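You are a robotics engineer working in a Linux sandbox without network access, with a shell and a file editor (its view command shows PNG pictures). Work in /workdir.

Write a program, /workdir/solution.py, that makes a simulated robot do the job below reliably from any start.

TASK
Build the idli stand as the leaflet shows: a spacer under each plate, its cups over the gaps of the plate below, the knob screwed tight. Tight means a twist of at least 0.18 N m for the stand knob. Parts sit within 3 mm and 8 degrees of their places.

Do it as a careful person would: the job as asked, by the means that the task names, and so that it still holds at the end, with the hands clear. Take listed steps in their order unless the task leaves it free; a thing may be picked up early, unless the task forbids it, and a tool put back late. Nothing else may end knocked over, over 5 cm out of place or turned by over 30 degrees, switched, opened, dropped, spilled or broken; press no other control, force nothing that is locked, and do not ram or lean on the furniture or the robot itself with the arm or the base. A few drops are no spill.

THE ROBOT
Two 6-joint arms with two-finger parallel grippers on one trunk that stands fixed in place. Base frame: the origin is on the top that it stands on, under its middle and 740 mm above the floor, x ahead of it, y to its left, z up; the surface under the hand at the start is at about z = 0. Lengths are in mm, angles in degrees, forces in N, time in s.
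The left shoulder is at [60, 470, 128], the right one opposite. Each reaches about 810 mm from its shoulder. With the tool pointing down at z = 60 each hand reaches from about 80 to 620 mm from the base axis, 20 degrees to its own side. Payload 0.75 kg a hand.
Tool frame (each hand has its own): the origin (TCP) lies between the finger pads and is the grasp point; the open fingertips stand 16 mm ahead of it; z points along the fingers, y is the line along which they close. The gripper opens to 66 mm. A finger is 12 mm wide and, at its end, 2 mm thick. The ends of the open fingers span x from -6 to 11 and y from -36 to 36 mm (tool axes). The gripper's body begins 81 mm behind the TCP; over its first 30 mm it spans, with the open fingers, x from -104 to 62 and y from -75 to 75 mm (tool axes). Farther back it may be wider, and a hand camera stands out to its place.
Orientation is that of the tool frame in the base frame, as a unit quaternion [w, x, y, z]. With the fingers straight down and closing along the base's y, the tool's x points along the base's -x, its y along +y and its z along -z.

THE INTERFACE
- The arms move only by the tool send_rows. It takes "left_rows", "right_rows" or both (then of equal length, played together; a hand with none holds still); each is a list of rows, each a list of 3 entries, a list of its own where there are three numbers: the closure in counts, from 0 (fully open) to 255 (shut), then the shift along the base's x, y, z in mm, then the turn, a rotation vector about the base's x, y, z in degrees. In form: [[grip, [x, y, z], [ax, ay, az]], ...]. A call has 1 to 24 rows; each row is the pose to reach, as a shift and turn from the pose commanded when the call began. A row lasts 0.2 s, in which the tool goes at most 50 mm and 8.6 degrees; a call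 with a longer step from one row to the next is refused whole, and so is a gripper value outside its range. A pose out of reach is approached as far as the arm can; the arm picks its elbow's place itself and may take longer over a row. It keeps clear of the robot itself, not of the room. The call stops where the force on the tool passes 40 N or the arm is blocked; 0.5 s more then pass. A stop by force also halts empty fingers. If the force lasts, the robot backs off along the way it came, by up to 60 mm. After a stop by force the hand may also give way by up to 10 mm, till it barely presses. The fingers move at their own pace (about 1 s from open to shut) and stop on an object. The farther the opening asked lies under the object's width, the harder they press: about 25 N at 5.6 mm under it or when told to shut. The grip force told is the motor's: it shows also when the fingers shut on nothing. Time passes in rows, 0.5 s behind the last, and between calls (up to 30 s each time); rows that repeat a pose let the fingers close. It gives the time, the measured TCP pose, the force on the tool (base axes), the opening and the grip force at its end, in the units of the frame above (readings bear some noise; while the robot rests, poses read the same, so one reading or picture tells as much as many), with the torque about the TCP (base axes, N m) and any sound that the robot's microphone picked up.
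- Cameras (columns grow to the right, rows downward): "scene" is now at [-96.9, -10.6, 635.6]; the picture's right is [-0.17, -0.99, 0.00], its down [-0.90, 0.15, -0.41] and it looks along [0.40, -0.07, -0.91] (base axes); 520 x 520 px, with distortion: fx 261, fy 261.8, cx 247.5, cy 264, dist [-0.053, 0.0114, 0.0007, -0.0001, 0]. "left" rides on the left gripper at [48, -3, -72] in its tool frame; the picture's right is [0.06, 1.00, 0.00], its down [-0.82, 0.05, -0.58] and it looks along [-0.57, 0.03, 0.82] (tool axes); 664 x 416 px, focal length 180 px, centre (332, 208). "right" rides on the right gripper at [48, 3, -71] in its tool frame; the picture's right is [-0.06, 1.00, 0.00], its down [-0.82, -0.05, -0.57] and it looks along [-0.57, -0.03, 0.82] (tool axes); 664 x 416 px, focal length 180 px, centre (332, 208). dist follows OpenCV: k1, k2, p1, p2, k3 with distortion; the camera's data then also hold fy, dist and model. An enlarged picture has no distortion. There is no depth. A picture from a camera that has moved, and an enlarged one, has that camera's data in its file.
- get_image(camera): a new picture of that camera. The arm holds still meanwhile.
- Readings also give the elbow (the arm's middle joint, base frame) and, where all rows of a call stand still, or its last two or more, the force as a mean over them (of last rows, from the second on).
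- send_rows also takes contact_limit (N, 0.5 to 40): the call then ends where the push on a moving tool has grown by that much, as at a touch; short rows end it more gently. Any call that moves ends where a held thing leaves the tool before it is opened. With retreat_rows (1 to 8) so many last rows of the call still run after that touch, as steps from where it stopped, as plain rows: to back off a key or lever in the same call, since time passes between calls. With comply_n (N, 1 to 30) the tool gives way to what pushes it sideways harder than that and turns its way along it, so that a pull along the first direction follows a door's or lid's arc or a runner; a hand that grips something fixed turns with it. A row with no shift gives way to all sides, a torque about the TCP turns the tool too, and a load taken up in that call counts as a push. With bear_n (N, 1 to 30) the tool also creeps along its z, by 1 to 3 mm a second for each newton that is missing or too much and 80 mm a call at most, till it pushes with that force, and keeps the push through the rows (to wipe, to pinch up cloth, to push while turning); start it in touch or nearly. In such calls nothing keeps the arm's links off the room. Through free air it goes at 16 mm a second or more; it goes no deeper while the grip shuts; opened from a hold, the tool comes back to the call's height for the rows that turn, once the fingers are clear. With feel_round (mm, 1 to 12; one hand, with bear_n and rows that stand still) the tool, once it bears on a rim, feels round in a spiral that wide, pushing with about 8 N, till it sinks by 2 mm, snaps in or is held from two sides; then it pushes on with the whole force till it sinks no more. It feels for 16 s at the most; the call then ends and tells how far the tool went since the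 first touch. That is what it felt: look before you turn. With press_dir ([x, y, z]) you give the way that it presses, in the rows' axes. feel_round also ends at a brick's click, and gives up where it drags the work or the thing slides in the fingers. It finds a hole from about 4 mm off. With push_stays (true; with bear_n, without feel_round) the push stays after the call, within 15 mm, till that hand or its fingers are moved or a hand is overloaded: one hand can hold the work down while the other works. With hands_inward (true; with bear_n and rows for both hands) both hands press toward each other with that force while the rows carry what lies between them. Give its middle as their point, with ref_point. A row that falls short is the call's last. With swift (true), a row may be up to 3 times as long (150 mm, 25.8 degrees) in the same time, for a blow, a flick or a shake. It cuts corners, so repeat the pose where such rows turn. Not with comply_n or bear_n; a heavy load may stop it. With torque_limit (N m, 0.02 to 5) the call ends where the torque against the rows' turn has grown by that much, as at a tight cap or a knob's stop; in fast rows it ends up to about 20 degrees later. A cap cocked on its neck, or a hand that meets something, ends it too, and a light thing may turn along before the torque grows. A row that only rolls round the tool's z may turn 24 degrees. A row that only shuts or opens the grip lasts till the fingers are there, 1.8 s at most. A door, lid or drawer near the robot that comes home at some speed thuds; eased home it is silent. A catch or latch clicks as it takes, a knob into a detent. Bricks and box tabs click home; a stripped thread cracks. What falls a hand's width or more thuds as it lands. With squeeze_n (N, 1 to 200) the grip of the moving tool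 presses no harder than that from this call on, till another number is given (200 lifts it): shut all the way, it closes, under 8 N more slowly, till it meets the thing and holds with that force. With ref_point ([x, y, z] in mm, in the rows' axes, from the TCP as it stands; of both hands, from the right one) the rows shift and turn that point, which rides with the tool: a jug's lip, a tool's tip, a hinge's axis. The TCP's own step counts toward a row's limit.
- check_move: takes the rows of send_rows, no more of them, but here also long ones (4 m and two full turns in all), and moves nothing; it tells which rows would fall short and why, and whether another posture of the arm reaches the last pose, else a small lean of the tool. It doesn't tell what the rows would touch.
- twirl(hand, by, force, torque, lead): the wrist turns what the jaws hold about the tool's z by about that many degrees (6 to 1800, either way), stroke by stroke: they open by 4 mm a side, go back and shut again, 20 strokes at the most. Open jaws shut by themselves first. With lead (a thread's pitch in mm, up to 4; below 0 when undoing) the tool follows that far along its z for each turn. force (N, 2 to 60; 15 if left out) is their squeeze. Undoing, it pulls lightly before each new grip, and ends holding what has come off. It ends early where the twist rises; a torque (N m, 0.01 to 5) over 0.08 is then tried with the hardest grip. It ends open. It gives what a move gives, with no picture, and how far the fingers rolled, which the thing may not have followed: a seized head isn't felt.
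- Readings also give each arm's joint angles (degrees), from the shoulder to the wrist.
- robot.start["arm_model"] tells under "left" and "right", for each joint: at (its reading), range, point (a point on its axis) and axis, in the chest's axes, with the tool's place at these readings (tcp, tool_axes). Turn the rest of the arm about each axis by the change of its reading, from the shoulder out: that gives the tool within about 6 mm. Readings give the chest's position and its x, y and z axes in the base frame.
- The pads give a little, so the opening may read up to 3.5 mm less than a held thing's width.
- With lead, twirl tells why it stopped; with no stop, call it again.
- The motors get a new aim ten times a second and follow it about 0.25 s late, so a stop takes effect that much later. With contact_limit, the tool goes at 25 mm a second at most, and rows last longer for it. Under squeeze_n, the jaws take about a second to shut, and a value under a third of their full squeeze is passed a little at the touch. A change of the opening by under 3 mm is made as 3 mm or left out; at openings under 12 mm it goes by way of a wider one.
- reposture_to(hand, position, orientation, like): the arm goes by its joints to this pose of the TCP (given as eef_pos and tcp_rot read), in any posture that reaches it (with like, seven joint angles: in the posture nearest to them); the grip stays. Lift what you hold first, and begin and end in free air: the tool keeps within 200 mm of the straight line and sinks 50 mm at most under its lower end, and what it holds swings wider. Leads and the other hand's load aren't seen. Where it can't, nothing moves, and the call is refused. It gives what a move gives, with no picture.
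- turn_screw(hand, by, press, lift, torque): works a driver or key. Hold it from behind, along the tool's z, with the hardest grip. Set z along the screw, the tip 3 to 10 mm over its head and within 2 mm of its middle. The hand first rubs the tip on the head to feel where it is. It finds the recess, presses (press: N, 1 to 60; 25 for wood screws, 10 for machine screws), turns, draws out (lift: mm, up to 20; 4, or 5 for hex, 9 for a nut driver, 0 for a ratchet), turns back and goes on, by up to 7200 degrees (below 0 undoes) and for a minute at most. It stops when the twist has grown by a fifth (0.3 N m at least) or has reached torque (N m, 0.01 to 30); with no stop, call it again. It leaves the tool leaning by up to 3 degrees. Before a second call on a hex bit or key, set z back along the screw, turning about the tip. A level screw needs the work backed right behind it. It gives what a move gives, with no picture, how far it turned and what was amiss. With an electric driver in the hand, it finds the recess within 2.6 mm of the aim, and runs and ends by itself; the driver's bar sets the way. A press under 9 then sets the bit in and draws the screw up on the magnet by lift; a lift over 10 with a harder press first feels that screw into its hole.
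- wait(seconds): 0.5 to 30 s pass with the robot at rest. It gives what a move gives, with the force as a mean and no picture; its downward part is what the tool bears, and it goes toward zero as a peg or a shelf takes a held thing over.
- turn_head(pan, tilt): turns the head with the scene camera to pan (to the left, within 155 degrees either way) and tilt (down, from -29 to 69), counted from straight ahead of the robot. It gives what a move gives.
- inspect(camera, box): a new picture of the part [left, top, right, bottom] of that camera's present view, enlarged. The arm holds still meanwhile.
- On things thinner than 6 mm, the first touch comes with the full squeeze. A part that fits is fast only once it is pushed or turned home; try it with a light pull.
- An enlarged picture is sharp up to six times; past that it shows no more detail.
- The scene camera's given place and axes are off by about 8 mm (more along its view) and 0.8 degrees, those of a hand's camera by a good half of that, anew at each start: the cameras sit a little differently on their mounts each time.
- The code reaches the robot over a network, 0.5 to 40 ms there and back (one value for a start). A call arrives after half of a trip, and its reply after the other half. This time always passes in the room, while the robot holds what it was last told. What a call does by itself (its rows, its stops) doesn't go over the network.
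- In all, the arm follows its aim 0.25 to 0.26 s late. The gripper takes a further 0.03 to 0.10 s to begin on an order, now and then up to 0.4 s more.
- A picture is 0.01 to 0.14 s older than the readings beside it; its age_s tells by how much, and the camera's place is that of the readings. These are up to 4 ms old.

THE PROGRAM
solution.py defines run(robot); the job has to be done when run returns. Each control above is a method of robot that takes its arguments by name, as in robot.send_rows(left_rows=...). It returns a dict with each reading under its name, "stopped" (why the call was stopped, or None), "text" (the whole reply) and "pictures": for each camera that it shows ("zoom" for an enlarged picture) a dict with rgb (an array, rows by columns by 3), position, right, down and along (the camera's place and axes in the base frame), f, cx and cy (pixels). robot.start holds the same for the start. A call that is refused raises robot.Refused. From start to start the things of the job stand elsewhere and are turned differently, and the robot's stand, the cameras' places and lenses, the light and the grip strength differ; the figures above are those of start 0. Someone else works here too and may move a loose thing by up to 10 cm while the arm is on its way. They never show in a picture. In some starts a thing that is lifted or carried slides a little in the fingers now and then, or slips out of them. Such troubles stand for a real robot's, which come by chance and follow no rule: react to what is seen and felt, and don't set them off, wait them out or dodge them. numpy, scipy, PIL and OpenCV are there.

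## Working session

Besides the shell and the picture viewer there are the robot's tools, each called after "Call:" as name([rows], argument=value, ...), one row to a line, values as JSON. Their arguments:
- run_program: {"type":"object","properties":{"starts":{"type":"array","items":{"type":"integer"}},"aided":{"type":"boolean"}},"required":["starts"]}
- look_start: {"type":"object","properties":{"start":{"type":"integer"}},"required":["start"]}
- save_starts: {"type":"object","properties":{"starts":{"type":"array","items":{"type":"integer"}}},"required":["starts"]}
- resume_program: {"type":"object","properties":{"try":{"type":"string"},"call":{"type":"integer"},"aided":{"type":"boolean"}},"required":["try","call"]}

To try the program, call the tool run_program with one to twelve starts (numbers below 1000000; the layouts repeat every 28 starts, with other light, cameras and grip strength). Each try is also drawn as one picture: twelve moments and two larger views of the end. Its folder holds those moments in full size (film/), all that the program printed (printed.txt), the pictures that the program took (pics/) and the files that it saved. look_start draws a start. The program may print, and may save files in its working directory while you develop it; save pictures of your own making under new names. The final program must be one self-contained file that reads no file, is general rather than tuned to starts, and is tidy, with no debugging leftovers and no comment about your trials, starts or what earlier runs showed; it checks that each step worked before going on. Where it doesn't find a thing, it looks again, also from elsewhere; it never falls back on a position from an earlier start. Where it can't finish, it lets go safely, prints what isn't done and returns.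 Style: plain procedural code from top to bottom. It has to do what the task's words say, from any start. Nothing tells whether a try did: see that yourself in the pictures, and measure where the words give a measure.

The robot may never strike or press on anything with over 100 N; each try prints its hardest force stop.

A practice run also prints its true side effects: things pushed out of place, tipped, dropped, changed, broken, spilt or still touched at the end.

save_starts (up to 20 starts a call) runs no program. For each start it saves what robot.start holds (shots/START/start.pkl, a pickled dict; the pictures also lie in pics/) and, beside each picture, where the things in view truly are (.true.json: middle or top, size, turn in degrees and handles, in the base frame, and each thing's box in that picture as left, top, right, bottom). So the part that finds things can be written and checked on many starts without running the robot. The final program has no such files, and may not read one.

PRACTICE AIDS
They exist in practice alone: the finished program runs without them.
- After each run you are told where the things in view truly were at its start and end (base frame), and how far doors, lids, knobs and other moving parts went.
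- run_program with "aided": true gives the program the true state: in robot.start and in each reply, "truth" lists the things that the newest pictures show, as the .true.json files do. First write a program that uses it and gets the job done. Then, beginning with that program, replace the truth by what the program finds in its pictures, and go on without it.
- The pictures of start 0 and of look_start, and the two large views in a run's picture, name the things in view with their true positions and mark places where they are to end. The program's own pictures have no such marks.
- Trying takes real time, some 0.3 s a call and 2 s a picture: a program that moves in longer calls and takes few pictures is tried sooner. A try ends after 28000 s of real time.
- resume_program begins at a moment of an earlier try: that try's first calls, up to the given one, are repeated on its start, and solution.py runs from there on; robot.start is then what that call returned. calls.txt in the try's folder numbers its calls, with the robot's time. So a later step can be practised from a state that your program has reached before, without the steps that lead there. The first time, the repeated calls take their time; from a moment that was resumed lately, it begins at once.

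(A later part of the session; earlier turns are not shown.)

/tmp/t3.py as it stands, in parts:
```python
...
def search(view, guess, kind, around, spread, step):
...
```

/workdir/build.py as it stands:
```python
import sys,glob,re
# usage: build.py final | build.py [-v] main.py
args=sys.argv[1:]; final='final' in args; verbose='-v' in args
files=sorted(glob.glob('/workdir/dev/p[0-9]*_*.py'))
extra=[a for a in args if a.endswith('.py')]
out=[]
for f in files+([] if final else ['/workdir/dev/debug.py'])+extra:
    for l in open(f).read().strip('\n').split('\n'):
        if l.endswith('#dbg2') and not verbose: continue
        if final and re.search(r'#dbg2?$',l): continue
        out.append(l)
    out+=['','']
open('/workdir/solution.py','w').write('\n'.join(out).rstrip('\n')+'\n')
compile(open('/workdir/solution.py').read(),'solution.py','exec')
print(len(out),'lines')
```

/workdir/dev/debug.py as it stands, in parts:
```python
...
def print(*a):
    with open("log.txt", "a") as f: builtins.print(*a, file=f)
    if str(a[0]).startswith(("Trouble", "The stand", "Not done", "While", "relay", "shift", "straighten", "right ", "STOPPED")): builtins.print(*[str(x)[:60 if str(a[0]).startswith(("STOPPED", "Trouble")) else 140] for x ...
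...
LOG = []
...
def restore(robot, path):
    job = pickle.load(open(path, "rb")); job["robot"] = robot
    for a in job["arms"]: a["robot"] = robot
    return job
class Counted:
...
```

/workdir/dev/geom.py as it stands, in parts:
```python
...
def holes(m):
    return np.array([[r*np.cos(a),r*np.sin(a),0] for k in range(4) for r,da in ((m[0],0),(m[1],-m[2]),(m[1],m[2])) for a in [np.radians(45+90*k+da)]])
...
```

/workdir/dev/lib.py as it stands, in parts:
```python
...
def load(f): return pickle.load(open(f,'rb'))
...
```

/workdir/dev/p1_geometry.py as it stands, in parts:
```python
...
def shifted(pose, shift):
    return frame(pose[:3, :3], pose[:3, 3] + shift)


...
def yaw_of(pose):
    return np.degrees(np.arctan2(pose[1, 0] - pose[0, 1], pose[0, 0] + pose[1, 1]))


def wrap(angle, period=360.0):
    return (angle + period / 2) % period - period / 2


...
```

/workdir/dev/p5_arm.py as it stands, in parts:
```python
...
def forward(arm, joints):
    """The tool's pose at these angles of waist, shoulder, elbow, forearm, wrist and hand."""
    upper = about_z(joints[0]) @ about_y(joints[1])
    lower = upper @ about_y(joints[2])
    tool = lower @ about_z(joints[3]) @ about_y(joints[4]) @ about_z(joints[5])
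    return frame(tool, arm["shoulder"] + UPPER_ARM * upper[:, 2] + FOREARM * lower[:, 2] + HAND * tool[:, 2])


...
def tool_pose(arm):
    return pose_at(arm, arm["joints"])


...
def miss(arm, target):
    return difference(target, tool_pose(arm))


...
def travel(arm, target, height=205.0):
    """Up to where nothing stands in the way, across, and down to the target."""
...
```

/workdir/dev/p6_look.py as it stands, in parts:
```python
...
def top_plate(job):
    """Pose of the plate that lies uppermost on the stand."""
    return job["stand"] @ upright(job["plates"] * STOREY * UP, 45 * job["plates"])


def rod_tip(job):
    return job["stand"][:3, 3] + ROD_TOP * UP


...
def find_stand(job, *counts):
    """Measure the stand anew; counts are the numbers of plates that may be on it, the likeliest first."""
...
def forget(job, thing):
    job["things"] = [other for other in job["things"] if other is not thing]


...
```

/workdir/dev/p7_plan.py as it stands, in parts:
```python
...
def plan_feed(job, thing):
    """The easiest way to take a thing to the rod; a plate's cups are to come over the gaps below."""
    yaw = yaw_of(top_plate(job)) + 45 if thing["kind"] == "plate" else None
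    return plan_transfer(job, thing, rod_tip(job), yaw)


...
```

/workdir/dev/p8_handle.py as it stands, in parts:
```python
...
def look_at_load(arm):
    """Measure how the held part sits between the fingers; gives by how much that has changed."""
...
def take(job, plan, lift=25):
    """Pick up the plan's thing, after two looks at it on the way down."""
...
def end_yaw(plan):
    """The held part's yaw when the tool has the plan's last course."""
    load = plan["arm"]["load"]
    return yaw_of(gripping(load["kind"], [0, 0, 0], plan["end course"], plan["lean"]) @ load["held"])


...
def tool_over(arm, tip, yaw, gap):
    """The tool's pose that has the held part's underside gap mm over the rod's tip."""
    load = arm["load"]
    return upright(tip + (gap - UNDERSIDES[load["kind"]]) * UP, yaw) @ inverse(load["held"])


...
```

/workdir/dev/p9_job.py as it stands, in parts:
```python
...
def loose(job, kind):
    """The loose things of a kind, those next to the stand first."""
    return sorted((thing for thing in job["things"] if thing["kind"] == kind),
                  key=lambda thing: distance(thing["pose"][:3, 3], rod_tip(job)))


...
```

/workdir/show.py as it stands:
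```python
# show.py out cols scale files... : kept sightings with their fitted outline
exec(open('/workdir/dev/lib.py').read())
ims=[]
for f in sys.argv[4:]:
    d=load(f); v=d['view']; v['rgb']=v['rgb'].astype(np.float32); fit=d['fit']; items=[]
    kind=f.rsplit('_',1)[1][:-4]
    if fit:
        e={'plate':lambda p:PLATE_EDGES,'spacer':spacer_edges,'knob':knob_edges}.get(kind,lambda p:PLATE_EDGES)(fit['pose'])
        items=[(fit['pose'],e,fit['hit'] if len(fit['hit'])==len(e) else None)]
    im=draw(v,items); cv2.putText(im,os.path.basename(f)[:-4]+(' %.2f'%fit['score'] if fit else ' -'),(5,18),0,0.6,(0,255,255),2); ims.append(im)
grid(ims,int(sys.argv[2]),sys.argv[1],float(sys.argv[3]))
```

View /workdir/runs/035_start253/film.png

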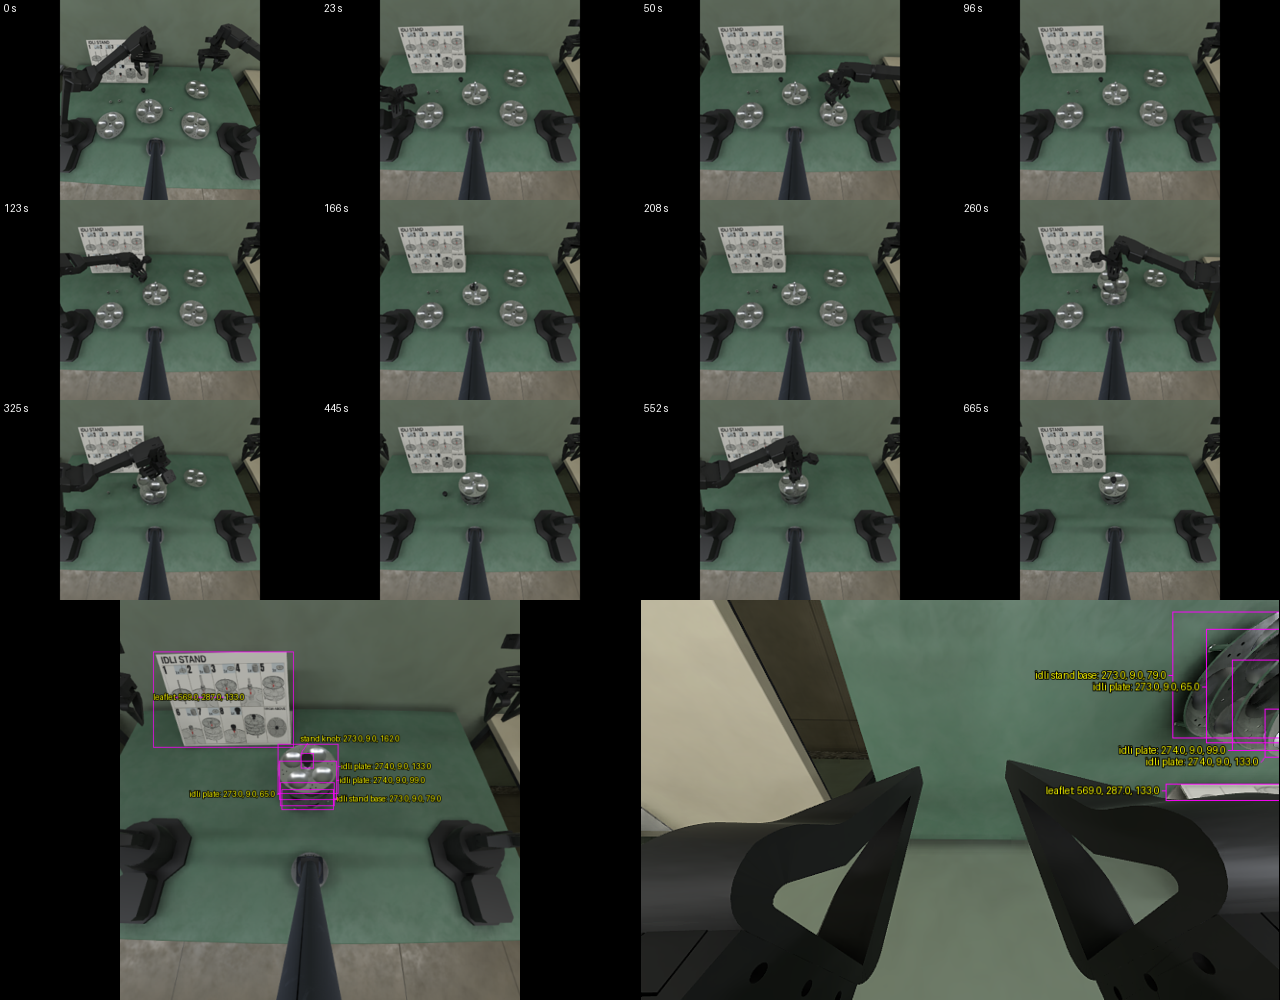

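```bash
cd /workdir; grep -E "^(spacer|plate|knob|shift|Trouble|While|STOPPED|survey|relay|elsewhere|straighten|right )|examined|askew|fed|spacer shows|blot|held|scene-arm|  stand" runs/035_start257/log.txt | cut -c1-150 | sed -n 18,125p
```

```text
  askew -0.1
shift spacer plate n 1 d 45 call 102
survey [('p', [180.0, -299.0]), ('p', [438.0, -301.0]), ('s', [435.0, 187.0]), ('s', [472.0, 122.0]), ('k', [473.0, -1.0])] [[529.0, 410.0], [532.0, -
  stand [268.    5.2  64. ] 45.0 0.01 11 0.72
  spacer shows 0.59 0.14
  askew 0.0
survey [('p', [180.0, -299.0]), ('p', [438.0, -301.0]), ('s', [435.0, 187.0]), ('s', [472.0, 122.0]), ('k', [473.0, -1.0])] [[529.0, 410.0], [532.0, -
  blot knob 0.11
  blot spacer 0.15
STOPPED stopped in row 6 (right hand): the held thing left the tool; the comma [470.  -4. 200.] knob
shift knob plate n 1 d 58 call 155
survey [('p', [180.0, -299.0]), ('p', [438.0, -301.0]), ('s', [435.0, 187.0]), ('s', [472.0, 122.0]), ('k', [472.0, -1.0])] [[529.0, 410.0], [532.0, -
  stand [268.    5.1  64.1] 45.0 0.03 11 0.73
  spacer shows 0.58 0.14
  askew -0.0
survey [('p', [180.0, -299.0]), ('p', [438.0, -301.0]), ('s', [435.0, 187.0]), ('s', [472.0, 122.0]), ('k', [472.0, -1.0])] [[529.0, 410.0], [532.0, -
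  blot knob 0.11
  blot spacer 0.15
  examined spacer 0 [1. 0. 0.] 0
spacer left 8 -50 -66 0.5 t 233.9 call 196
  held spacer 16.2 [ 0.81  0.3   1.83 -0.66 -0.36  0.  ]
  fed 9 [ 0.29 -0.46  9.1   0.01 -0.06  0.11]
  held spacer 16.2 [ 0.03  0.1   0.03  0.47 -0.06 -0.  ]
  stand [267.9   5.1  64.1] 45.0 0.06 11 0.72
  spacer shows 0.02 0.54
  askew 0.0
plate right 0 55 46 1.0 t 187.9 call 217
  held plate 21.4 [-0.03  0.14 -0.13 -0.21 -0.   -0.28]
  stand [268.    5.1  64. ] 45.0 0.02 11 0.72
  held plate 21.2 [  1.45   1.78   0.56  13.92 -12.96   7.03]
  scene-arm [-0.29  0.11  0.48  0.17 -0.28 -0.05] 5 0.46
Trouble: the plate doesn't go onto the rod
survey [('p', [179.0, -300.0]), ('p', [438.0, -301.0]), ('s', [435.0, 187.0]), ('k', [472.0, -1.0])] [[529.0, 410.0], [532.0, -12.0]]
  stand [273.8  28.7  63.7] 45.1 0.11 11 0.71
survey [('p', [179.0, -300.0]), ('p', [438.0, -301.0]), ('s', [435.0, 187.0]), ('k', [472.0, -1.0])] [[529.0, 410.0], [532.0, -12.0]]
  blot knob 0.11
  blot spacer 0.16
plate right 8 -5 76 3.1 t 293.5 call 278
  held plate 20.6 [-0.57 -0.8  -0.24 -0.03 -0.36 -0.08]
  stand [273.8  28.7  63.7] 45.1 0.12 11 0.71
  held plate 19.9 [-0.02  0.15 -0.37  0.88  0.08  7.58]
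  scene-arm [-0.78  0.21  0.41  0.21 -0.07  0.01] 11 0.62
  fed 9 [-0.07  0.21  6.02 -0.32  0.12 -0.12]
  fed 15 [-0.16  1.2  14.    0.    0.06 -0.13]
  held plate 19.9 [ 0.64  1.56  0.35 11.37 -4.15  0.26]
  held plate 19.9 [-0.03 -0.02 -0.01 -0.09 -0.06 -0.03]
  scene-arm [-0.43  0.22  0.22  0.37 -0.04  0.11] 6 0.51
Trouble: the plate doesn't go onto the rod
survey [('p', [178.0, -301.0]), ('p', [438.0, -301.0]), ('s', [435.0, 187.0]), ('k', [472.0, -1.0])] [[529.0, 410.0], [532.0, -12.0]]
  stand [267.1  33.7  64.7] 47.4 0.21 0 0.22
survey [('p', [178.0, -301.0]), ('p', [438.0, -301.0]), ('s', [435.0, 187.0]), ('k', [472.0, -1.0])] [[529.0, 410.0], [532.0, -12.0]]
plate right 8 -5 78 3.3 t 376.2 call 346
  held plate 20.6 [-0.35 -1.11 -0.15 -0.18 -0.29 -0.15]
  stand [264.2 105.8  63.8] 47.2 0.1 12 0.7
Trouble: the plate doesn't show between the fingers
survey [('p', [179.0, -299.0]), ('p', [438.0, -301.0]), ('s', [435.0, 187.0]), ('k', [472.0, -1.0])] [[529.0, 410.0], [532.0, -12.0]]
  stand [251.6 108.7  64.4] 47.4 0.05 12 0.71
survey [('p', [179.0, -299.0]), ('p', [438.0, -301.0]), ('s', [435.0, 187.0]), ('k', [472.0, -1.0])] [[529.0, 410.0], [532.0, -12.0]]
  blot knob 0.1
  blot spacer 0.17
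plate right 22 4 79 2.7 t 454.0 call 406
  held plate 20.6 [-1.14 -0.71  0.2  -0.07 -0.43  0.2 ]
  stand [251.7 108.8  64.1] 47.4 0.11 12 0.72
  held plate 19.9 [-0.16 -0.23 -0.43 -0.33 -0.03  8.61]
  scene-arm [-0.47  0.07  0.43  0.01  0.27  0.13] 4 0.47
  fed 9 [-0.75  0.45 10.21  0.06  0.08 -0.09]
  held plate 19.9 [ 0.05 -0.05 -0.04 -0.    0.01  0.01]
  stand [252.2 107.   98. ] 1.9 0.14 12 0.69
  spacer shows 0.51 -0.01
  askew -0.5
  examined spacer 0 [1.  0.5 0. ] 0
spacer left 0 -37 -62 0.0 t 533.1 call 434
Trouble: the spacer isn't where it was seen
survey [('p', [179.0, -299.0]), ('s', [435.0, 187.0]), ('k', [472.0, -1.0])] [[529.0, 410.0], [532.0, -12.0]]
  stand [251.9 106.9  98.5] 1.9 0.08 12 0.7
  spacer shows 0.5 0.0
  askew -0.0
survey [('p', [179.0, -299.0]), ('s', [435.0, 187.0]), ('k', [472.0, -1.0])] [[529.0, 410.0], [532.0, -12.0]]
  blot knob 0.09
  blot spacer 0.16
  examined spacer 0 [1.  0.5 0. ] 0
spacer left 0 -37 -62 0.0 t 580.6 call 477
  held spacer 15.8 [ 1.78 -0.73  2.58 -0.81 -0.42  0.  ]
  fed 9 [-0.33  0.01  9.47  0.12  0.    0.22]
  held spacer 15.8 [-0.06  0.    0.06 -0.04  0.17 -0.  ]
  stand [252.  106.8  98.5] 1.9 0.07 12 0.71
  spacer shows -0.07 0.54
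  askew 0.0
relay plate right 0 55 53 [370. -60.  12.] 0.9
STOPPED stopped in row 5 (right hand): the held thing left the tool; the comma [ 181. -297.   56.] plate
Trouble: the right arm was stopped: stopped in row 5 (right hand): the held thing left the tool; the commanded pose is now the measured one
survey [('p', [180.0, -299.0]), ('k', [471.0, -1.0])] [[529.0, 410.0], [532.0, -12.0]]
  stand [252.2 107.   98.2] 1.9 0.03 12 0.7
  askew -0.0
survey [('p', [180.0, -299.0]), ('k', [471.0, -1.0])] [[529.0, 410.0], [532.0, -12.0]]
  blot knob 0.09
relay plate right 0 55 53 [370. -60.  12.] 0.9
  held plate 21.0 [ 0.49 -0.38  0.12 -0.08  0.12 -0.15]
plate right 22 43 73 2.4 t 693.9 call 562
  held plate 19.9 [ 1.   -1.01  1.32  0.02 -0.32  0.13]
  stand [252.  106.8  98.5] 1.9 0.05 12 0.72
  held plate 19.9 [ 0.14 -0.09  0.03  0.12 -0.03 -0.06]
  scene-arm [-0.13  0.36 -0.57 -0.43  0.2  -0.02] 6 0.47
  fed 9 [-0.65 -0.08  9.47  0.    0.15 -0.06]
  held plate 19.9 [-0.04  0.06 -0.07 -0.07 -0.04 -0.02]
  stand [251.  107.1 132.5] 47.0 0.04 12 0.72
  askew 0.2
  examined knob 0 [1.5 0.  0. ] 0
```

View /workdir/runs/035_start257/film.png

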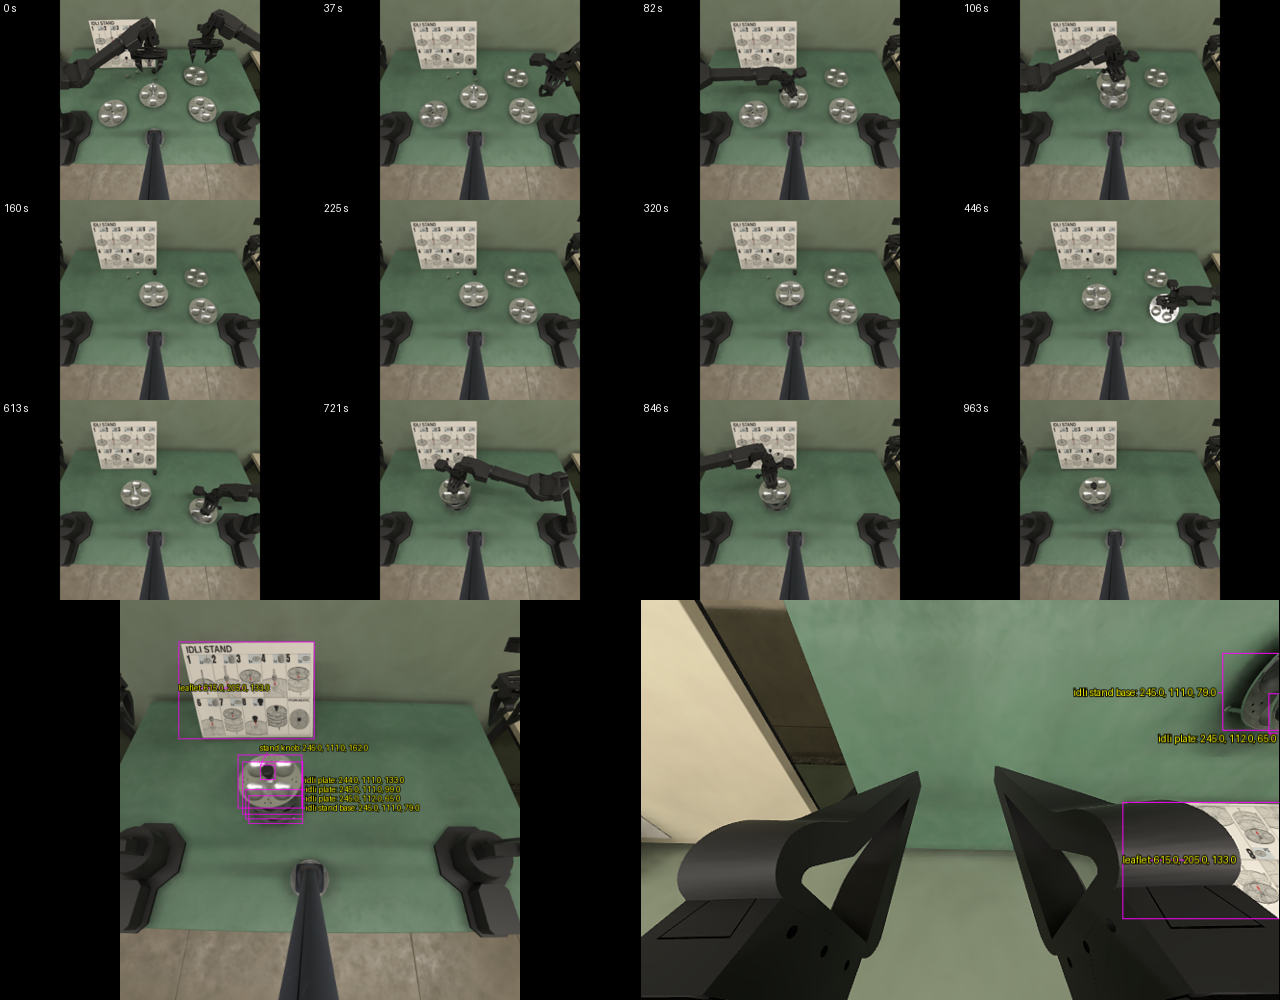

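```bash
cd /workdir; grep -n -A22 "^plate right 0 55 46" runs/035_start257/log.txt | cut -c1-130; grep -n -A26 "^plate right 8 -5 76" runs/035_start257/log.txt | cut -c1-130;  grep -n -A22 "^plate right 8 -5 78" runs/035_start257/log.txt | cut -c1-130; grep -n -B4 "0 0.22" runs/035_start257/log.txt | cut -c1-130
```

```text
208:plate right 0 55 46 1.0 t 187.9 call 217
209-     k107_plate (0.71, 12)
210-  saw plate [ 0.29  0.54 -0.17] 0.12
211-     k108_plate (0.6, 10)
212-  saw plate [0.01 0.15 0.21] 0.11
213-  above [ 2.6  3.8 -8.2  0.   0.1  0.4]
214-     k109_plate (0.57, 10)
215-     k110_plate (0.57, 10)
216-     k111_plate None
217-  held plate 21.4 [-0.03  0.14 -0.13 -0.21 -0.   -0.28]
218-     k112_plate (0.72, 11)
219-  stand [268.    5.1  64. ] 45.0 0.02 11 0.72
220-     k113_plate None
221-     k114_plate None
222-     k115_plate None
223-     k116_plate (0.55, 10)
224-     k117_plate (0.55, 10)
225-     k118_plate (0.55, 10)
226-  held plate 21.2 [  1.45   1.78   0.56  13.92 -12.96   7.03]
227-     k119_plate (0.46, 5)
228-  scene-arm [-0.29  0.11  0.48  0.17 -0.28 -0.05] 5 0.46
229-Trouble: the plate doesn't go onto the rod
230-CHECKPOINT t235 call 235
272:plate right 8 -5 76 3.1 t 293.5 call 278
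273-     k142_plate (0.67, 11)
274-  saw plate [-0.21  0.33  0.35] 0.17
275-     k143_plate (0.55, 8)
276-  saw plate [ 0.44  0.13 -0.  ] 0.23
277-  above [ 1.7  3.6 -8.5  0.3  0.1  0.6]
278-     k144_plate (0.39, 5)
279-     k145_plate (0.39, 5)
280-     k146_plate None
281-  held plate 20.6 [-0.57 -0.8  -0.24 -0.03 -0.36 -0.08]
282-     k147_plate (0.71, 11)
283-  stand [273.8  28.7  63.7] 45.1 0.12 11 0.71
284-     k148_plate (0.41, 6)
285-     k149_plate (0.41, 6)
286-     k150_plate None
287-  held plate 19.9 [-0.02  0.15 -0.37  0.88  0.08  7.58]
288-     k151_plate (0.62, 11)
289-  scene-arm [-0.78  0.21  0.41  0.21 -0.07  0.01] 11 0.62
290-  fed 9 [-0.07  0.21  6.02 -0.32  0.12 -0.12]
291-  fed 15 [-0.16  1.2  14.    0.    0.06 -0.13]
292-     k152_plate (0.45, 7)
293-     k153_plate None
294-     k154_plate (0.45, 7)
295-  held plate 19.9 [ 0.64  1.56  0.35 11.37 -4.15  0.26]
296-     k155_plate (0.43, 6)
297-     k156_plate (0.43, 6)
298-     k157_plate None
341:plate right 8 -5 78 3.3 t 376.2 call 346
342-     k179_plate (0.67, 11)
343-  saw plate [0.16 0.34 0.28] 0.13
344-     k180_plate (0.53, 8)
345-  saw plate [-0.03  0.2  -0.23] 0.38
346-  above [ 2.2  4.  -8.4  0.1 -0.1  0.5]
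347-     k181_plate (0.37, 5)
348-     k182_plate (0.38, 5)
349-     k183_plate None
350-  held plate 20.6 [-0.35 -1.11 -0.15 -0.18 -0.29 -0.15]
351-     k184_plate None
352-     k185_plate (0.7, 12)
353-  stand [264.2 105.8  63.8] 47.2 0.1 12 0.7
354-     k186_plate None
355-     k187_plate None
356-     k188_plate None
357-     k189_plate None
358-     k190_plate None
359-     k191_plate None
360-     k192_plate None
361-     k193_plate None
362-     k194_plate None
363-Trouble: the plate doesn't show between the fingers
331-     k172_plate None
332-     k173_plate None
333-     k174_plate None
334-     k175_plate (0.22, 0)
335:  stand [267.1  33.7  64.7] 47.4 0.21 0 0.22
```

```bash
cd /workdir; D=runs/035_start257; python3 show.py /tmp/s1.png 3 0.62 $D/k109* $D/k116* $D/k119* $D/k147* $D/k148* $D/k151* $D/k175* $D/k185* $D/k186*; sed -n '/^def find_plate/,/^def spacer_edges/p' dev/p3_things.py
```

```text
(no output)
```

View /tmp/s1.png

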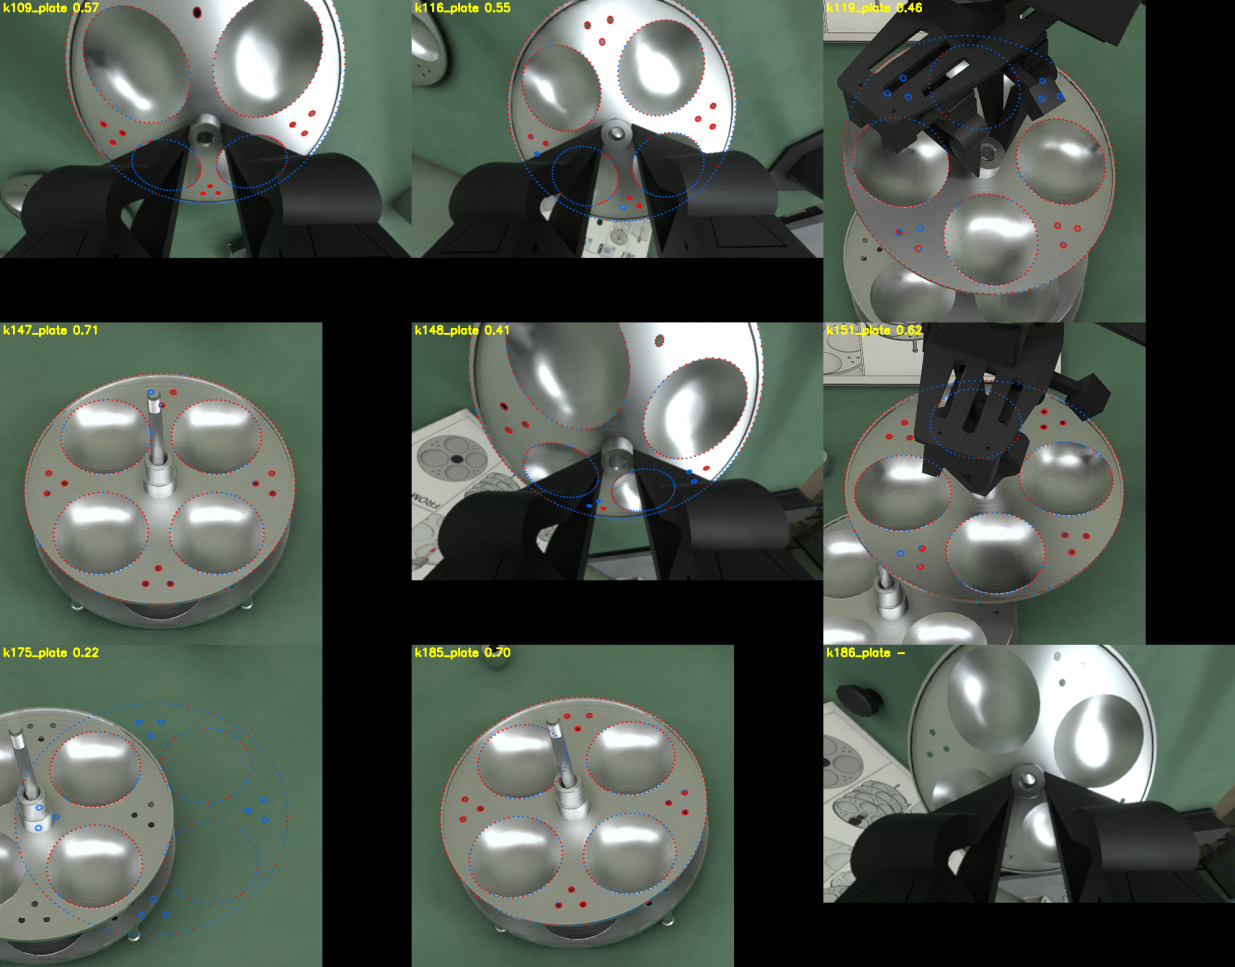

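```bash
cd /workdir; cat > /tmp/t17.py <<'E'
import glob,re,numpy as np
np.set_printoptions(suppress=True,linewidth=170,precision=1)
def vec(l): return np.array([float(x) for x in re.search(r'\[(.*?)\]',l).group(1).split()])
n=0; holes=[]
for f in sorted(glob.glob('/workdir/runs/0[23]*/log.txt')):
    L=[l for l in open(f).read().split('\n')]
    for l in L:
        if l.startswith('  stand'):
            w=l.split(']')[1].split(); holes.append((int(w[2]),float(w[3]),f[14:-8]))
    for i,l in enumerate(L):
        if l.startswith('plate '):
            held=[];st=[]
            for m in L[i+1:i+120]:
                if m.startswith('  held plate'): held.append(vec(m))
                if m.startswith('  stand'): st.append(vec(m))
                if len(st)==2 or m.startswith(('plate ','spacer ','knob ')): break
            if len(st)==2 and len(held)>1:
                n+=1
                d=st[1]-st[0]
                if np.hypot(*held[1][3:5])>3 or np.hypot(*d[:2])>6 or abs(held[1][2])>2: print(f[14:-8],l[:24],held[1],st[0],d)
print(n); print(sorted(holes)[:14])
E
python3 /tmp/t17.py
```

```text
021_start28 plate right 0 36 53 0.1  [-0.   0.  -5.6  0.1  0.1 -0.9] [194.4 -68.   97.9] [ 0.4  0.  34. ]
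021_start8 plate right -8 29 28 0.6 [ 0.  -0.  -5.1  0.   0.   0.1] [178.8   4.3  98. ] [-0.4 -0.4 34.2]
022_start30 plate right 0 28 41 0.1  [-0.   0.  -6.5  0.1  0.2  0.4] [302.  -28.7  98.2] [ 0.7 -0.5 33.7]
024_start61 plate left 0 -66 -62 0.0 [ 0.  -0.1 -4.1  0.4  0.5  1.1] [266.7   7.5  30.1] [-0.4  0.6 34.2]
024_start85 plate left -15 -71 -18 1 [ 0.1  0.1 -5.1  0.1  0.1  0.2] [219.9  50.7  30.3] [ 1.2 -0.5 33.8]
027_start144 plate right 0 12 68 0.3  [ 0.1  0.1 -6.5  0.2  0.3 -0.6] [194.5 -68.   97.8] [ 0.6  0.1 34. ]
027_start149 plate left -8 -87 -26 0. [-0.1 -0.  -2.6 -0.1  0.  -0.4] [199.7  12.2  63.8] [-0.4 -0.1 34.3]
029_start176 plate right 8 26 116 0.6 [ 0.1  0.1 -6.8 -0.1  0.2  0.9] [189.7  -5.7  98.3] [ 0.5  0.5 33.9]
030_start199 plate right 0 16 89 0.2  [-0.  -0.1 -3.9 -0.1  0.  -1.6] [200.3 -52.9  63.7] [-0.4  0.  33.8]
030_start203 plate left 15 -108 -54 1 [ 0.1 -0.1 -2.2 -0.2  0.3  0.8] [368.8  65.9  63.5] [ 0.  -0.1 34.8]
032_start256 plate right -30 24 -25 4 [-0.1  0.  -3.3  0.1  0.3 -1. ] [191.1 -72.1  30.5] [ 0.1 -0.7 33.3]
034_start256 plate right -30 24 -25 4 [ 0.1 -0.1 -3.5  0.   0.1 -0.4] [191.6 -75.   30. ] [ 0.   0.  33.7]
034_start257 plate right 8 34 62 0.2  [ 0.  -0.3 -5.2 -0.1  0.3 -0.2] [266.7   7.   97.8] [-0.2  0.1 34.3]
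035_start252 plate right 0 56 48 0.1  [-0.   0.  -4.2 -0.4  0.2 -6.2] [186.6 -63.4  30.1] [ 0.5 -0.7 33.9]
035_start257 plate left 0 -66 -62 0.1 [-0.1  0.2 -2.4  0.2  0.1  0.3] [267.6   5.   30.7] [ 0.4  0.1 33.3]
035_start257 plate right 0 55 46 1.0  [  1.4   1.8   0.6  13.9 -13.    7. ] [268.    5.1  64. ] [ 5.8 23.6 -0.3]
035_start257 plate right 8 -5 76 3.1  [-0.   0.1 -0.4  0.9  0.1  7.6] [273.8  28.7  63.7] [-6.7  5.   1. ]
374
[(0, 0.22, '034_start256'), (0, 0.22, '034_start256'), (0, 0.22, '034_start256'), (0, 0.22, '034_start256'), (0, 0.22, '035_start257'), (0, 0.23, '034_start256'), (5, 0.54, '035_start259'), (6, 0.63, '023_start41'), (7, 0.55, '034_start259'), (7, 0.55, '035_start259'), (7, 0.59, '030_start203'), (8, 0.62, '033_start231'), (8, 0.62, '033_start231'), (8, 0.63, '023_start41')]
```

```bash
cd /workdir; ls runs/035_start257/*.job | tr '\n' ' '; sed -n 216,240p runs/035_start257/calls.txt | cut -c1-160; cat > dev/x15.py <<'E'
def run(robot):
    robot = Counted(robot)
    job = restore(robot, "/workdir/runs/035_start257/c217.job")
    thing = loose(job, "plate")[0]
    plan = plan_feed(job, thing) or plan_feed(job, loose(job, "plate")[1])
    arm = plan["arm"]
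    P = builtins.print
    P(arm["hand"], plan["lean"], plan["course"], plan["thing"]["pose"][:3, 3], arm["sag"].round(2), arm["errors"].round(1))
    forget(job, plan["thing"]); take(job, plan); look_at_load(arm); find_stand(job, job["plates"])
    yaw = end_yaw(plan) + wrap(yaw_of(top_plate(job)) + 45 - end_yaw(plan), 90)
    hover = tool_over(arm, rod_tip(job), yaw, 20)
    P("sag", arm["sag"].round(2), "hover", hover[:3, 3].round(1), "tool", tool_pose(arm)[:3, 3].round(1))
    travel(arm, hover, max(205, hover[2, 3]))
    e = LOG[-1]
    for c in e["cmd"]: P((shifted(forward(arm, c - e["sag"] + arm["offsets"]), arm["shift"]))[:3, 3].round(1), c.round(1))
    P("miss", miss(arm, hover).round(1), arm["sag"].round(2), robot.truth)
    P(look_at_load(arm).round(1), robot.truth)
E
python3 build.py dev/x15.py
```

```text
runs/035_start257/c194.job runs/035_start257/c217.job runs/035_start257/c278.job runs/035_start257/c346.job runs/035_start257/c406.job runs/035_start257/c432.job runs/035_start257/c475.job runs/035_start257/c498.job runs/035_start257/c548.job runs/035_start257/c562.job runs/035_start257/c587.job runs/035_start257/c610.job runs/035_start257/c633.job runs/035_start257/d102.job runs/035_start257/d155.job runs/035_start257/t235.job runs/035_start257/t307.job runs/035_start257/t367.job runs/035_start257/t436.job runs/035_start257/t509.job runs/035_start257/t600.job 216 260.8 s inspect
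217 261.1 s inspect
218 264.6 s send_rows
219 264.6 s inspect
220 265.9 s send_rows
221 266.0 s inspect
222 267.2 s send_rows
223 268.2 s send_rows
224 269.7 s send_rows
225 271.3 s send_rows
226 271.3 s inspect
227 271.9 s inspect
228 276.2 s send_rows
229 276.3 s inspect
230 277.1 s inspect
231 280.3 s inspect
232 284.9 s send_rows
233 286.9 s send_rows
234 288.4 s send_rows
235 291.0 s send_rows
236 293.5 s send_rows
237 293.5 s inspect
238 293.6 s inspect
239 293.6 s inspect
240 293.7 s inspect
2173 lines
```

Call:
resume_program(try="035_start257", call=217, aided=true)

```text
start 257: the program ran to its end; ended at 279 s after 14 calls; force stops 0; side effects: idli plate1 is still touched; picture: runs/037_start257/film.png
truly, at the start (base frame, mm): idli stand base middle [264.0, 9.0, 79.0], turned -89.0 degrees; spacer middle [429.0, 193.0, 8.0], turned -126.0 degrees; idli plate middle [152.0, 252.0, 13.0], turned 132.0 degrees; spacer middle [467.0, 129.0, 8.0], turned 162.0 degrees; idli plate middle [179.0, -295.0, 13.0], turned 100.0 degrees; spacer middle [409.0, -6.0, 8.0], turned -125.0 degrees; idli plate middle [437.0, -294.0, 13.0], turned 108.0 degrees; stand knob middle [469.0, 5.0, 17.0], turned 141.0 degrees; leaflet middle [615.0, 205.0, 133.0], turned -89.0 degrees
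truly, at the end (base frame, mm): idli stand base middle [271.0, 35.0, 79.0], turned -89.0 degrees; spacer middle [429.0, 193.0, 8.0], turned -126.0 degrees; idli plate middle [270.0, 35.0, 65.0], turned 135.0 degrees; spacer middle [270.0, 35.0, 86.0], turned 144.0 degrees; idli plate middle [271.0, 19.0, 159.0], turned 102.0 degrees; spacer middle [271.0, 35.0, 52.0], turned -159.0 degrees; idli plate middle [437.0, -294.0, 13.0], turned 108.0 degrees; stand knob middle [468.0, 5.0, 17.0], turned 147.0 degrees; leaflet middle [615.0, 205.0, 133.0], turned -89.0 degrees
right 0 54.90602997237567 [ 180.0895099  -298.8070448    11.91242379] [-0.44  0.08  1.46  0.72 -1.13 -0.06] [-0.6  0.1 -0.2 -0.4  0.9 -0.4  1.2 -1.6 -0.9  0.3  0.2 -0. ]
sag [-0.77  3.16  0.    0.98 -2.41 -0.95] hover [269.9   7.4 201.7] tool [ 182.1 -295.9   56.6]
[ 184.  -293.    60.2] [ 55.3  -3.4 131.5   1.4  50.4   0.3]
[ 183.9 -293.4   75.9] [ 55.3  -5.9 129.9   1.3  54.    0.3]
[ 183.6 -293.9  105.7] [ 55.3  -9.2 126.2   1.3  61.1   0.3]
[ 183.3 -294.4  135.5] [ 55.3 -11.7 121.9   1.3  67.8   0.3]
[ 183.  -294.8  165.3] [ 55.3 -13.4 117.3   1.3  74.1   0.3]
[ 182.6 -295.3  195. ] [ 55.3 -14.3 112.2   1.3  80.2   0.3]
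[ 182.5 -295.6  209.9] [ 55.3 -14.5 109.5   1.3  83.1   0.3]
[ 190.  -278.8  204.9] [ 56.1 -10.2 107.3   1.3  82.    1.5]
[ 203.1 -250.4  204.2] [ 57.2  -4.2 102.5   1.3  80.8   3.6]
[ 215.1 -221.4  203.5] [58.3  1.7 97.2  1.3 80.3  5.6]
[ 225.5 -192.5  202.9] [59.4  7.5 91.4  1.3 80.6  7.7]
[ 235.3 -162.5  202.2] [60.5 13.3 84.9  1.3 81.2  9.7]
[ 243.9 -132.   201.5] [61.6 19.2 77.8  1.3 82.5 11.8]
[ 251.3 -101.1  200.9] [62.7 25.3 69.9  1.3 84.5 13.9]
[257.6 -69.8 200.2] [63.8 31.6 60.8  1.3 87.2 15.9]
[262.7 -38.2 199.5] [64.9 38.7 50.1  1.3 90.9 18. ]
[266.6  -6.3 198.9] [66.  47.1 36.3  1.3 96.3 20.1]
[268.1   9.7 198.5] [ 66.6  52.4  27.    1.3 100.3  21.1]
miss [-6.4 -8.1 25.7  1.3 -0.4 -0.9] [-0.59  0.27  1.19  1.16 -1.81 -0.01] [(' base', [271.0, 35.0, 79.0], -89.0, 0), ('plate', 65.0, 135.0, 0), ('plate', 159.0, 102.0, 22), ('plate', 13.0, 108.0, 0), (' knob', [468.0, 5.0, 17.0], 147.0, 0)]
[  1.8   2.    0.8  16.3 -16.    8.8] [(' base', [271.0, 35.0, 79.0], -89.0, 0), ('plate', 65.0, 135.0, 0), ('plate', 159.0, 102.0, 22), ('plate', 13.0, 108.0, 0), (' knob', [468.0, 5.0, 17.0], 147.0, 0)]
```

```bash
cd /workdir; python3 - <<'E'
import pickle,numpy as np,glob,re
np.set_printoptions(suppress=True,precision=2,linewidth=170)
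for d in ['035_start257','035_start261','030_start199']:
    print(d)
    for f in sorted(glob.glob(f'runs/{d}/*.job'),key=lambda f:int(re.search(r'(\d+)\.job',f).group(1)))[:12]:
        j=pickle.load(open(f,'rb')); print(f.split('/')[-1],[a['sag'] for a in j['arms']])
E
grep -n STOPPED runs/035_start2{57,61}/log.txt runs/030_start199/log.txt | cut -c1-150; grep -n -A1 -B1 STOPPED runs/035_start261/log.txt | grep CHECK
```

```text
035_start257
d102.job [array([ 0.16, -0.08, -0.91, -0.26,  0.2 ,  0.28]), array([-0.01, -0.43, -0.32,  0.07, -0.25,  0.1 ])]
d155.job [array([ 0.16, -0.08, -0.91, -0.26,  0.2 ,  0.28]), array([-0.44,  0.08,  1.46,  0.72, -1.13, -0.06])]
c194.job [array([ 0.16, -0.08, -0.91, -0.26,  0.2 ,  0.28]), array([-0.44,  0.08,  1.46,  0.72, -1.13, -0.06])]
c217.job [array([ 0.21, -0.15, -0.75, -0.27,  0.13, -0.01]), array([-0.44,  0.08,  1.46,  0.72, -1.13, -0.06])]
t235.job [array([ 0.21, -0.15, -0.75, -0.27,  0.13, -0.01]), array([-0.55,  1.53,  1.25,  0.72, -1.92, -0.24])]
c278.job [array([ 0.21, -0.15, -0.75, -0.27,  0.13, -0.01]), array([-0.27,  0.63,  1.9 ,  0.78, -1.57,  0.25])]
t307.job [array([ 0.21, -0.15, -0.75, -0.27,  0.13, -0.01]), array([-1.31,  0.5 ,  2.18,  2.  , -3.17, -1.93])]
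c346.job [array([ 0.21, -0.15, -0.75, -0.27,  0.13, -0.01]), array([-0.48, -0.07,  2.14,  0.86, -1.96, -0.54])]
t367.job [array([ 0.21, -0.15, -0.75, -0.27,  0.13, -0.01]), array([-1.53,  0.55,  1.88,  1.86, -3.34, -1.61])]
c406.job [array([ 0.21, -0.15, -0.75, -0.27,  0.13, -0.01]), array([-0.71, -0.04,  2.05,  1.01, -2.06, -0.46])]
c432.job [array([ 0.21, -0.15, -0.75, -0.27,  0.13, -0.01]), array([-0.38,  0.06,  2.01,  0.51, -1.56,  0.12])]
t436.job [array([ 0.16, -0.85, -0.65, -0.21,  0.13,  0.31]), array([-0.38,  0.06,  2.01,  0.51, -1.56,  0.12])]
035_start261
d150.job [array([ 0.15, -0.37, -0.72, -0.1 ,  0.  , -0.03]), array([ 0.08, -0.28, -0.81,  0.2 ,  0.01,  0.03])]
d185.job [array([ 0.15, -0.37, -0.72, -0.1 ,  0.  , -0.03]), array([ 0.08, -0.28, -0.81,  0.2 ,  0.01,  0.03])]
c221.job [array([ 0.15, -0.37, -0.72, -0.1 ,  0.  , -0.03]), array([ 0.08, -0.28, -0.81,  0.2 ,  0.01,  0.03])]
c245.job [array([-0.09, -0.26, -0.67,  0.12, -0.23, -0.17]), array([ 0.08, -0.28, -0.81,  0.2 ,  0.01,  0.03])]
t259.job [array([-0.09, -0.26, -0.67,  0.12, -0.23, -0.17]), array([ 0.1 , -0.92, -0.08,  0.05, -0.3 , -0.03])]
c295.job [array([-0.09, -0.26, -0.67,  0.12, -0.23, -0.17]), array([-0.11, -0.14,  0.92,  0.26, -0.66, -0.06])]
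t305.job [array([-0.09, -0.26, -0.67,  0.12, -0.23, -0.17]), array([-0.23, -0.47,  0.16,  0.21,  0.16, -0.34])]
c342.job [array([-0.09, -0.26, -0.67,  0.12, -0.23, -0.17]), array([-0.33, -0.53,  1.24,  0.2 , -0.36, -0.39])]
c366.job [array([-0.09, -0.26, -0.67,  0.12, -0.23, -0.17]), array([ 0.04, -0.31,  0.93, -0.16, -0.21, -0.21])]
c388.job [array([ 0.12, -0.65, -0.35, -0.  , -0.41,  0.13]), array([ 0.04, -0.31,  0.93, -0.16, -0.21, -0.21])]
030_start199
c53.job [array([ 0.17,  0.12, -1.  , -0.2 ,  0.19,  0.06]), array([ 0.02, -0.02, -0.68,  0.22, -0.16,  0.3 ])]
t55.job [array([ 0.17,  0.12, -1.  , -0.2 ,  0.19,  0.06]), array([-0.12, -1.05, -0.18, -0.06, -0.36, -0.06])]
c69.job [array([ 0.17,  0.12, -1.  , -0.2 ,  0.19,  0.06]), array([-0.17, -0.54, -0.54,  0.1 ,  0.04, -0.19])]
c86.job [array([ 0.17,  0.12, -1.  , -0.2 ,  0.19,  0.06]), array([ 0.13, -0.29, -0.68,  0.07, -0.04,  0.21])]
c109.job [array([-0.21, -0.28, -0.71, -0.08, -0.01, -0.33]), array([ 0.13, -0.29, -0.68,  0.07, -0.04,  0.21])]
c133.job [array([-0.21, -0.28, -0.71, -0.08, -0.01, -0.33]), array([-0.34, -0.35, -0.72,  0.08,  0.14, -0.18])]
c156.job [array([-0.07, -0.4 , -0.64,  0.04, -0.03, -0.18]), array([-0.34, -0.35, -0.72,  0.08,  0.14, -0.18])]
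c183.job [array([-0.07, -0.4 , -0.64,  0.04, -0.03, -0.18]), array([ 0.04, -0.4 , -0.88, -0.09,  0.25,  0.12])]
c211.job [array([-0.39, -0.32, -0.86, -0.16, -0.  , -0.37]), array([ 0.04, -0.4 , -0.88, -0.09,  0.25,  0.12])]
c238.job [array([ 0.03, -0.46, -0.52, -0.21, -0.27, -0.07]), array([ 0.04, -0.4 , -0.88, -0.09,  0.25,  0.12])]
c260.job [array([-0.06, -0.27, -0.88, -0.12,  0.17, -0.34]), array([ 0.04, -0.4 , -0.88, -0.09,  0.25,  0.12])]
runs/035_start257/log.txt:136:STOPPED stopped in row 6 (right hand): the held thing left the tool; the comma [470.  -4. 200.] knob
runs/035_start257/log.txt:514:STOPPED stopped in row 5 (right hand): the held thing left the tool; the comma [ 181. -297.   56.] plate
runs/035_start257/log.txt:605:STOPPED stopped in row 5 (left hand): the held thing left the tool; the comman [469.   4. 171.] knob
runs/035_start261/log.txt:260:STOPPED stopped in row 7 (right hand): the held thing left the tool; the comma [ 451. -221.  210.] plate
runs/035_start261/log.txt:304:STOPPED stopped in row 5 (right hand): the held thing left the tool; the comma [ 454. -226.   54.] plate
```

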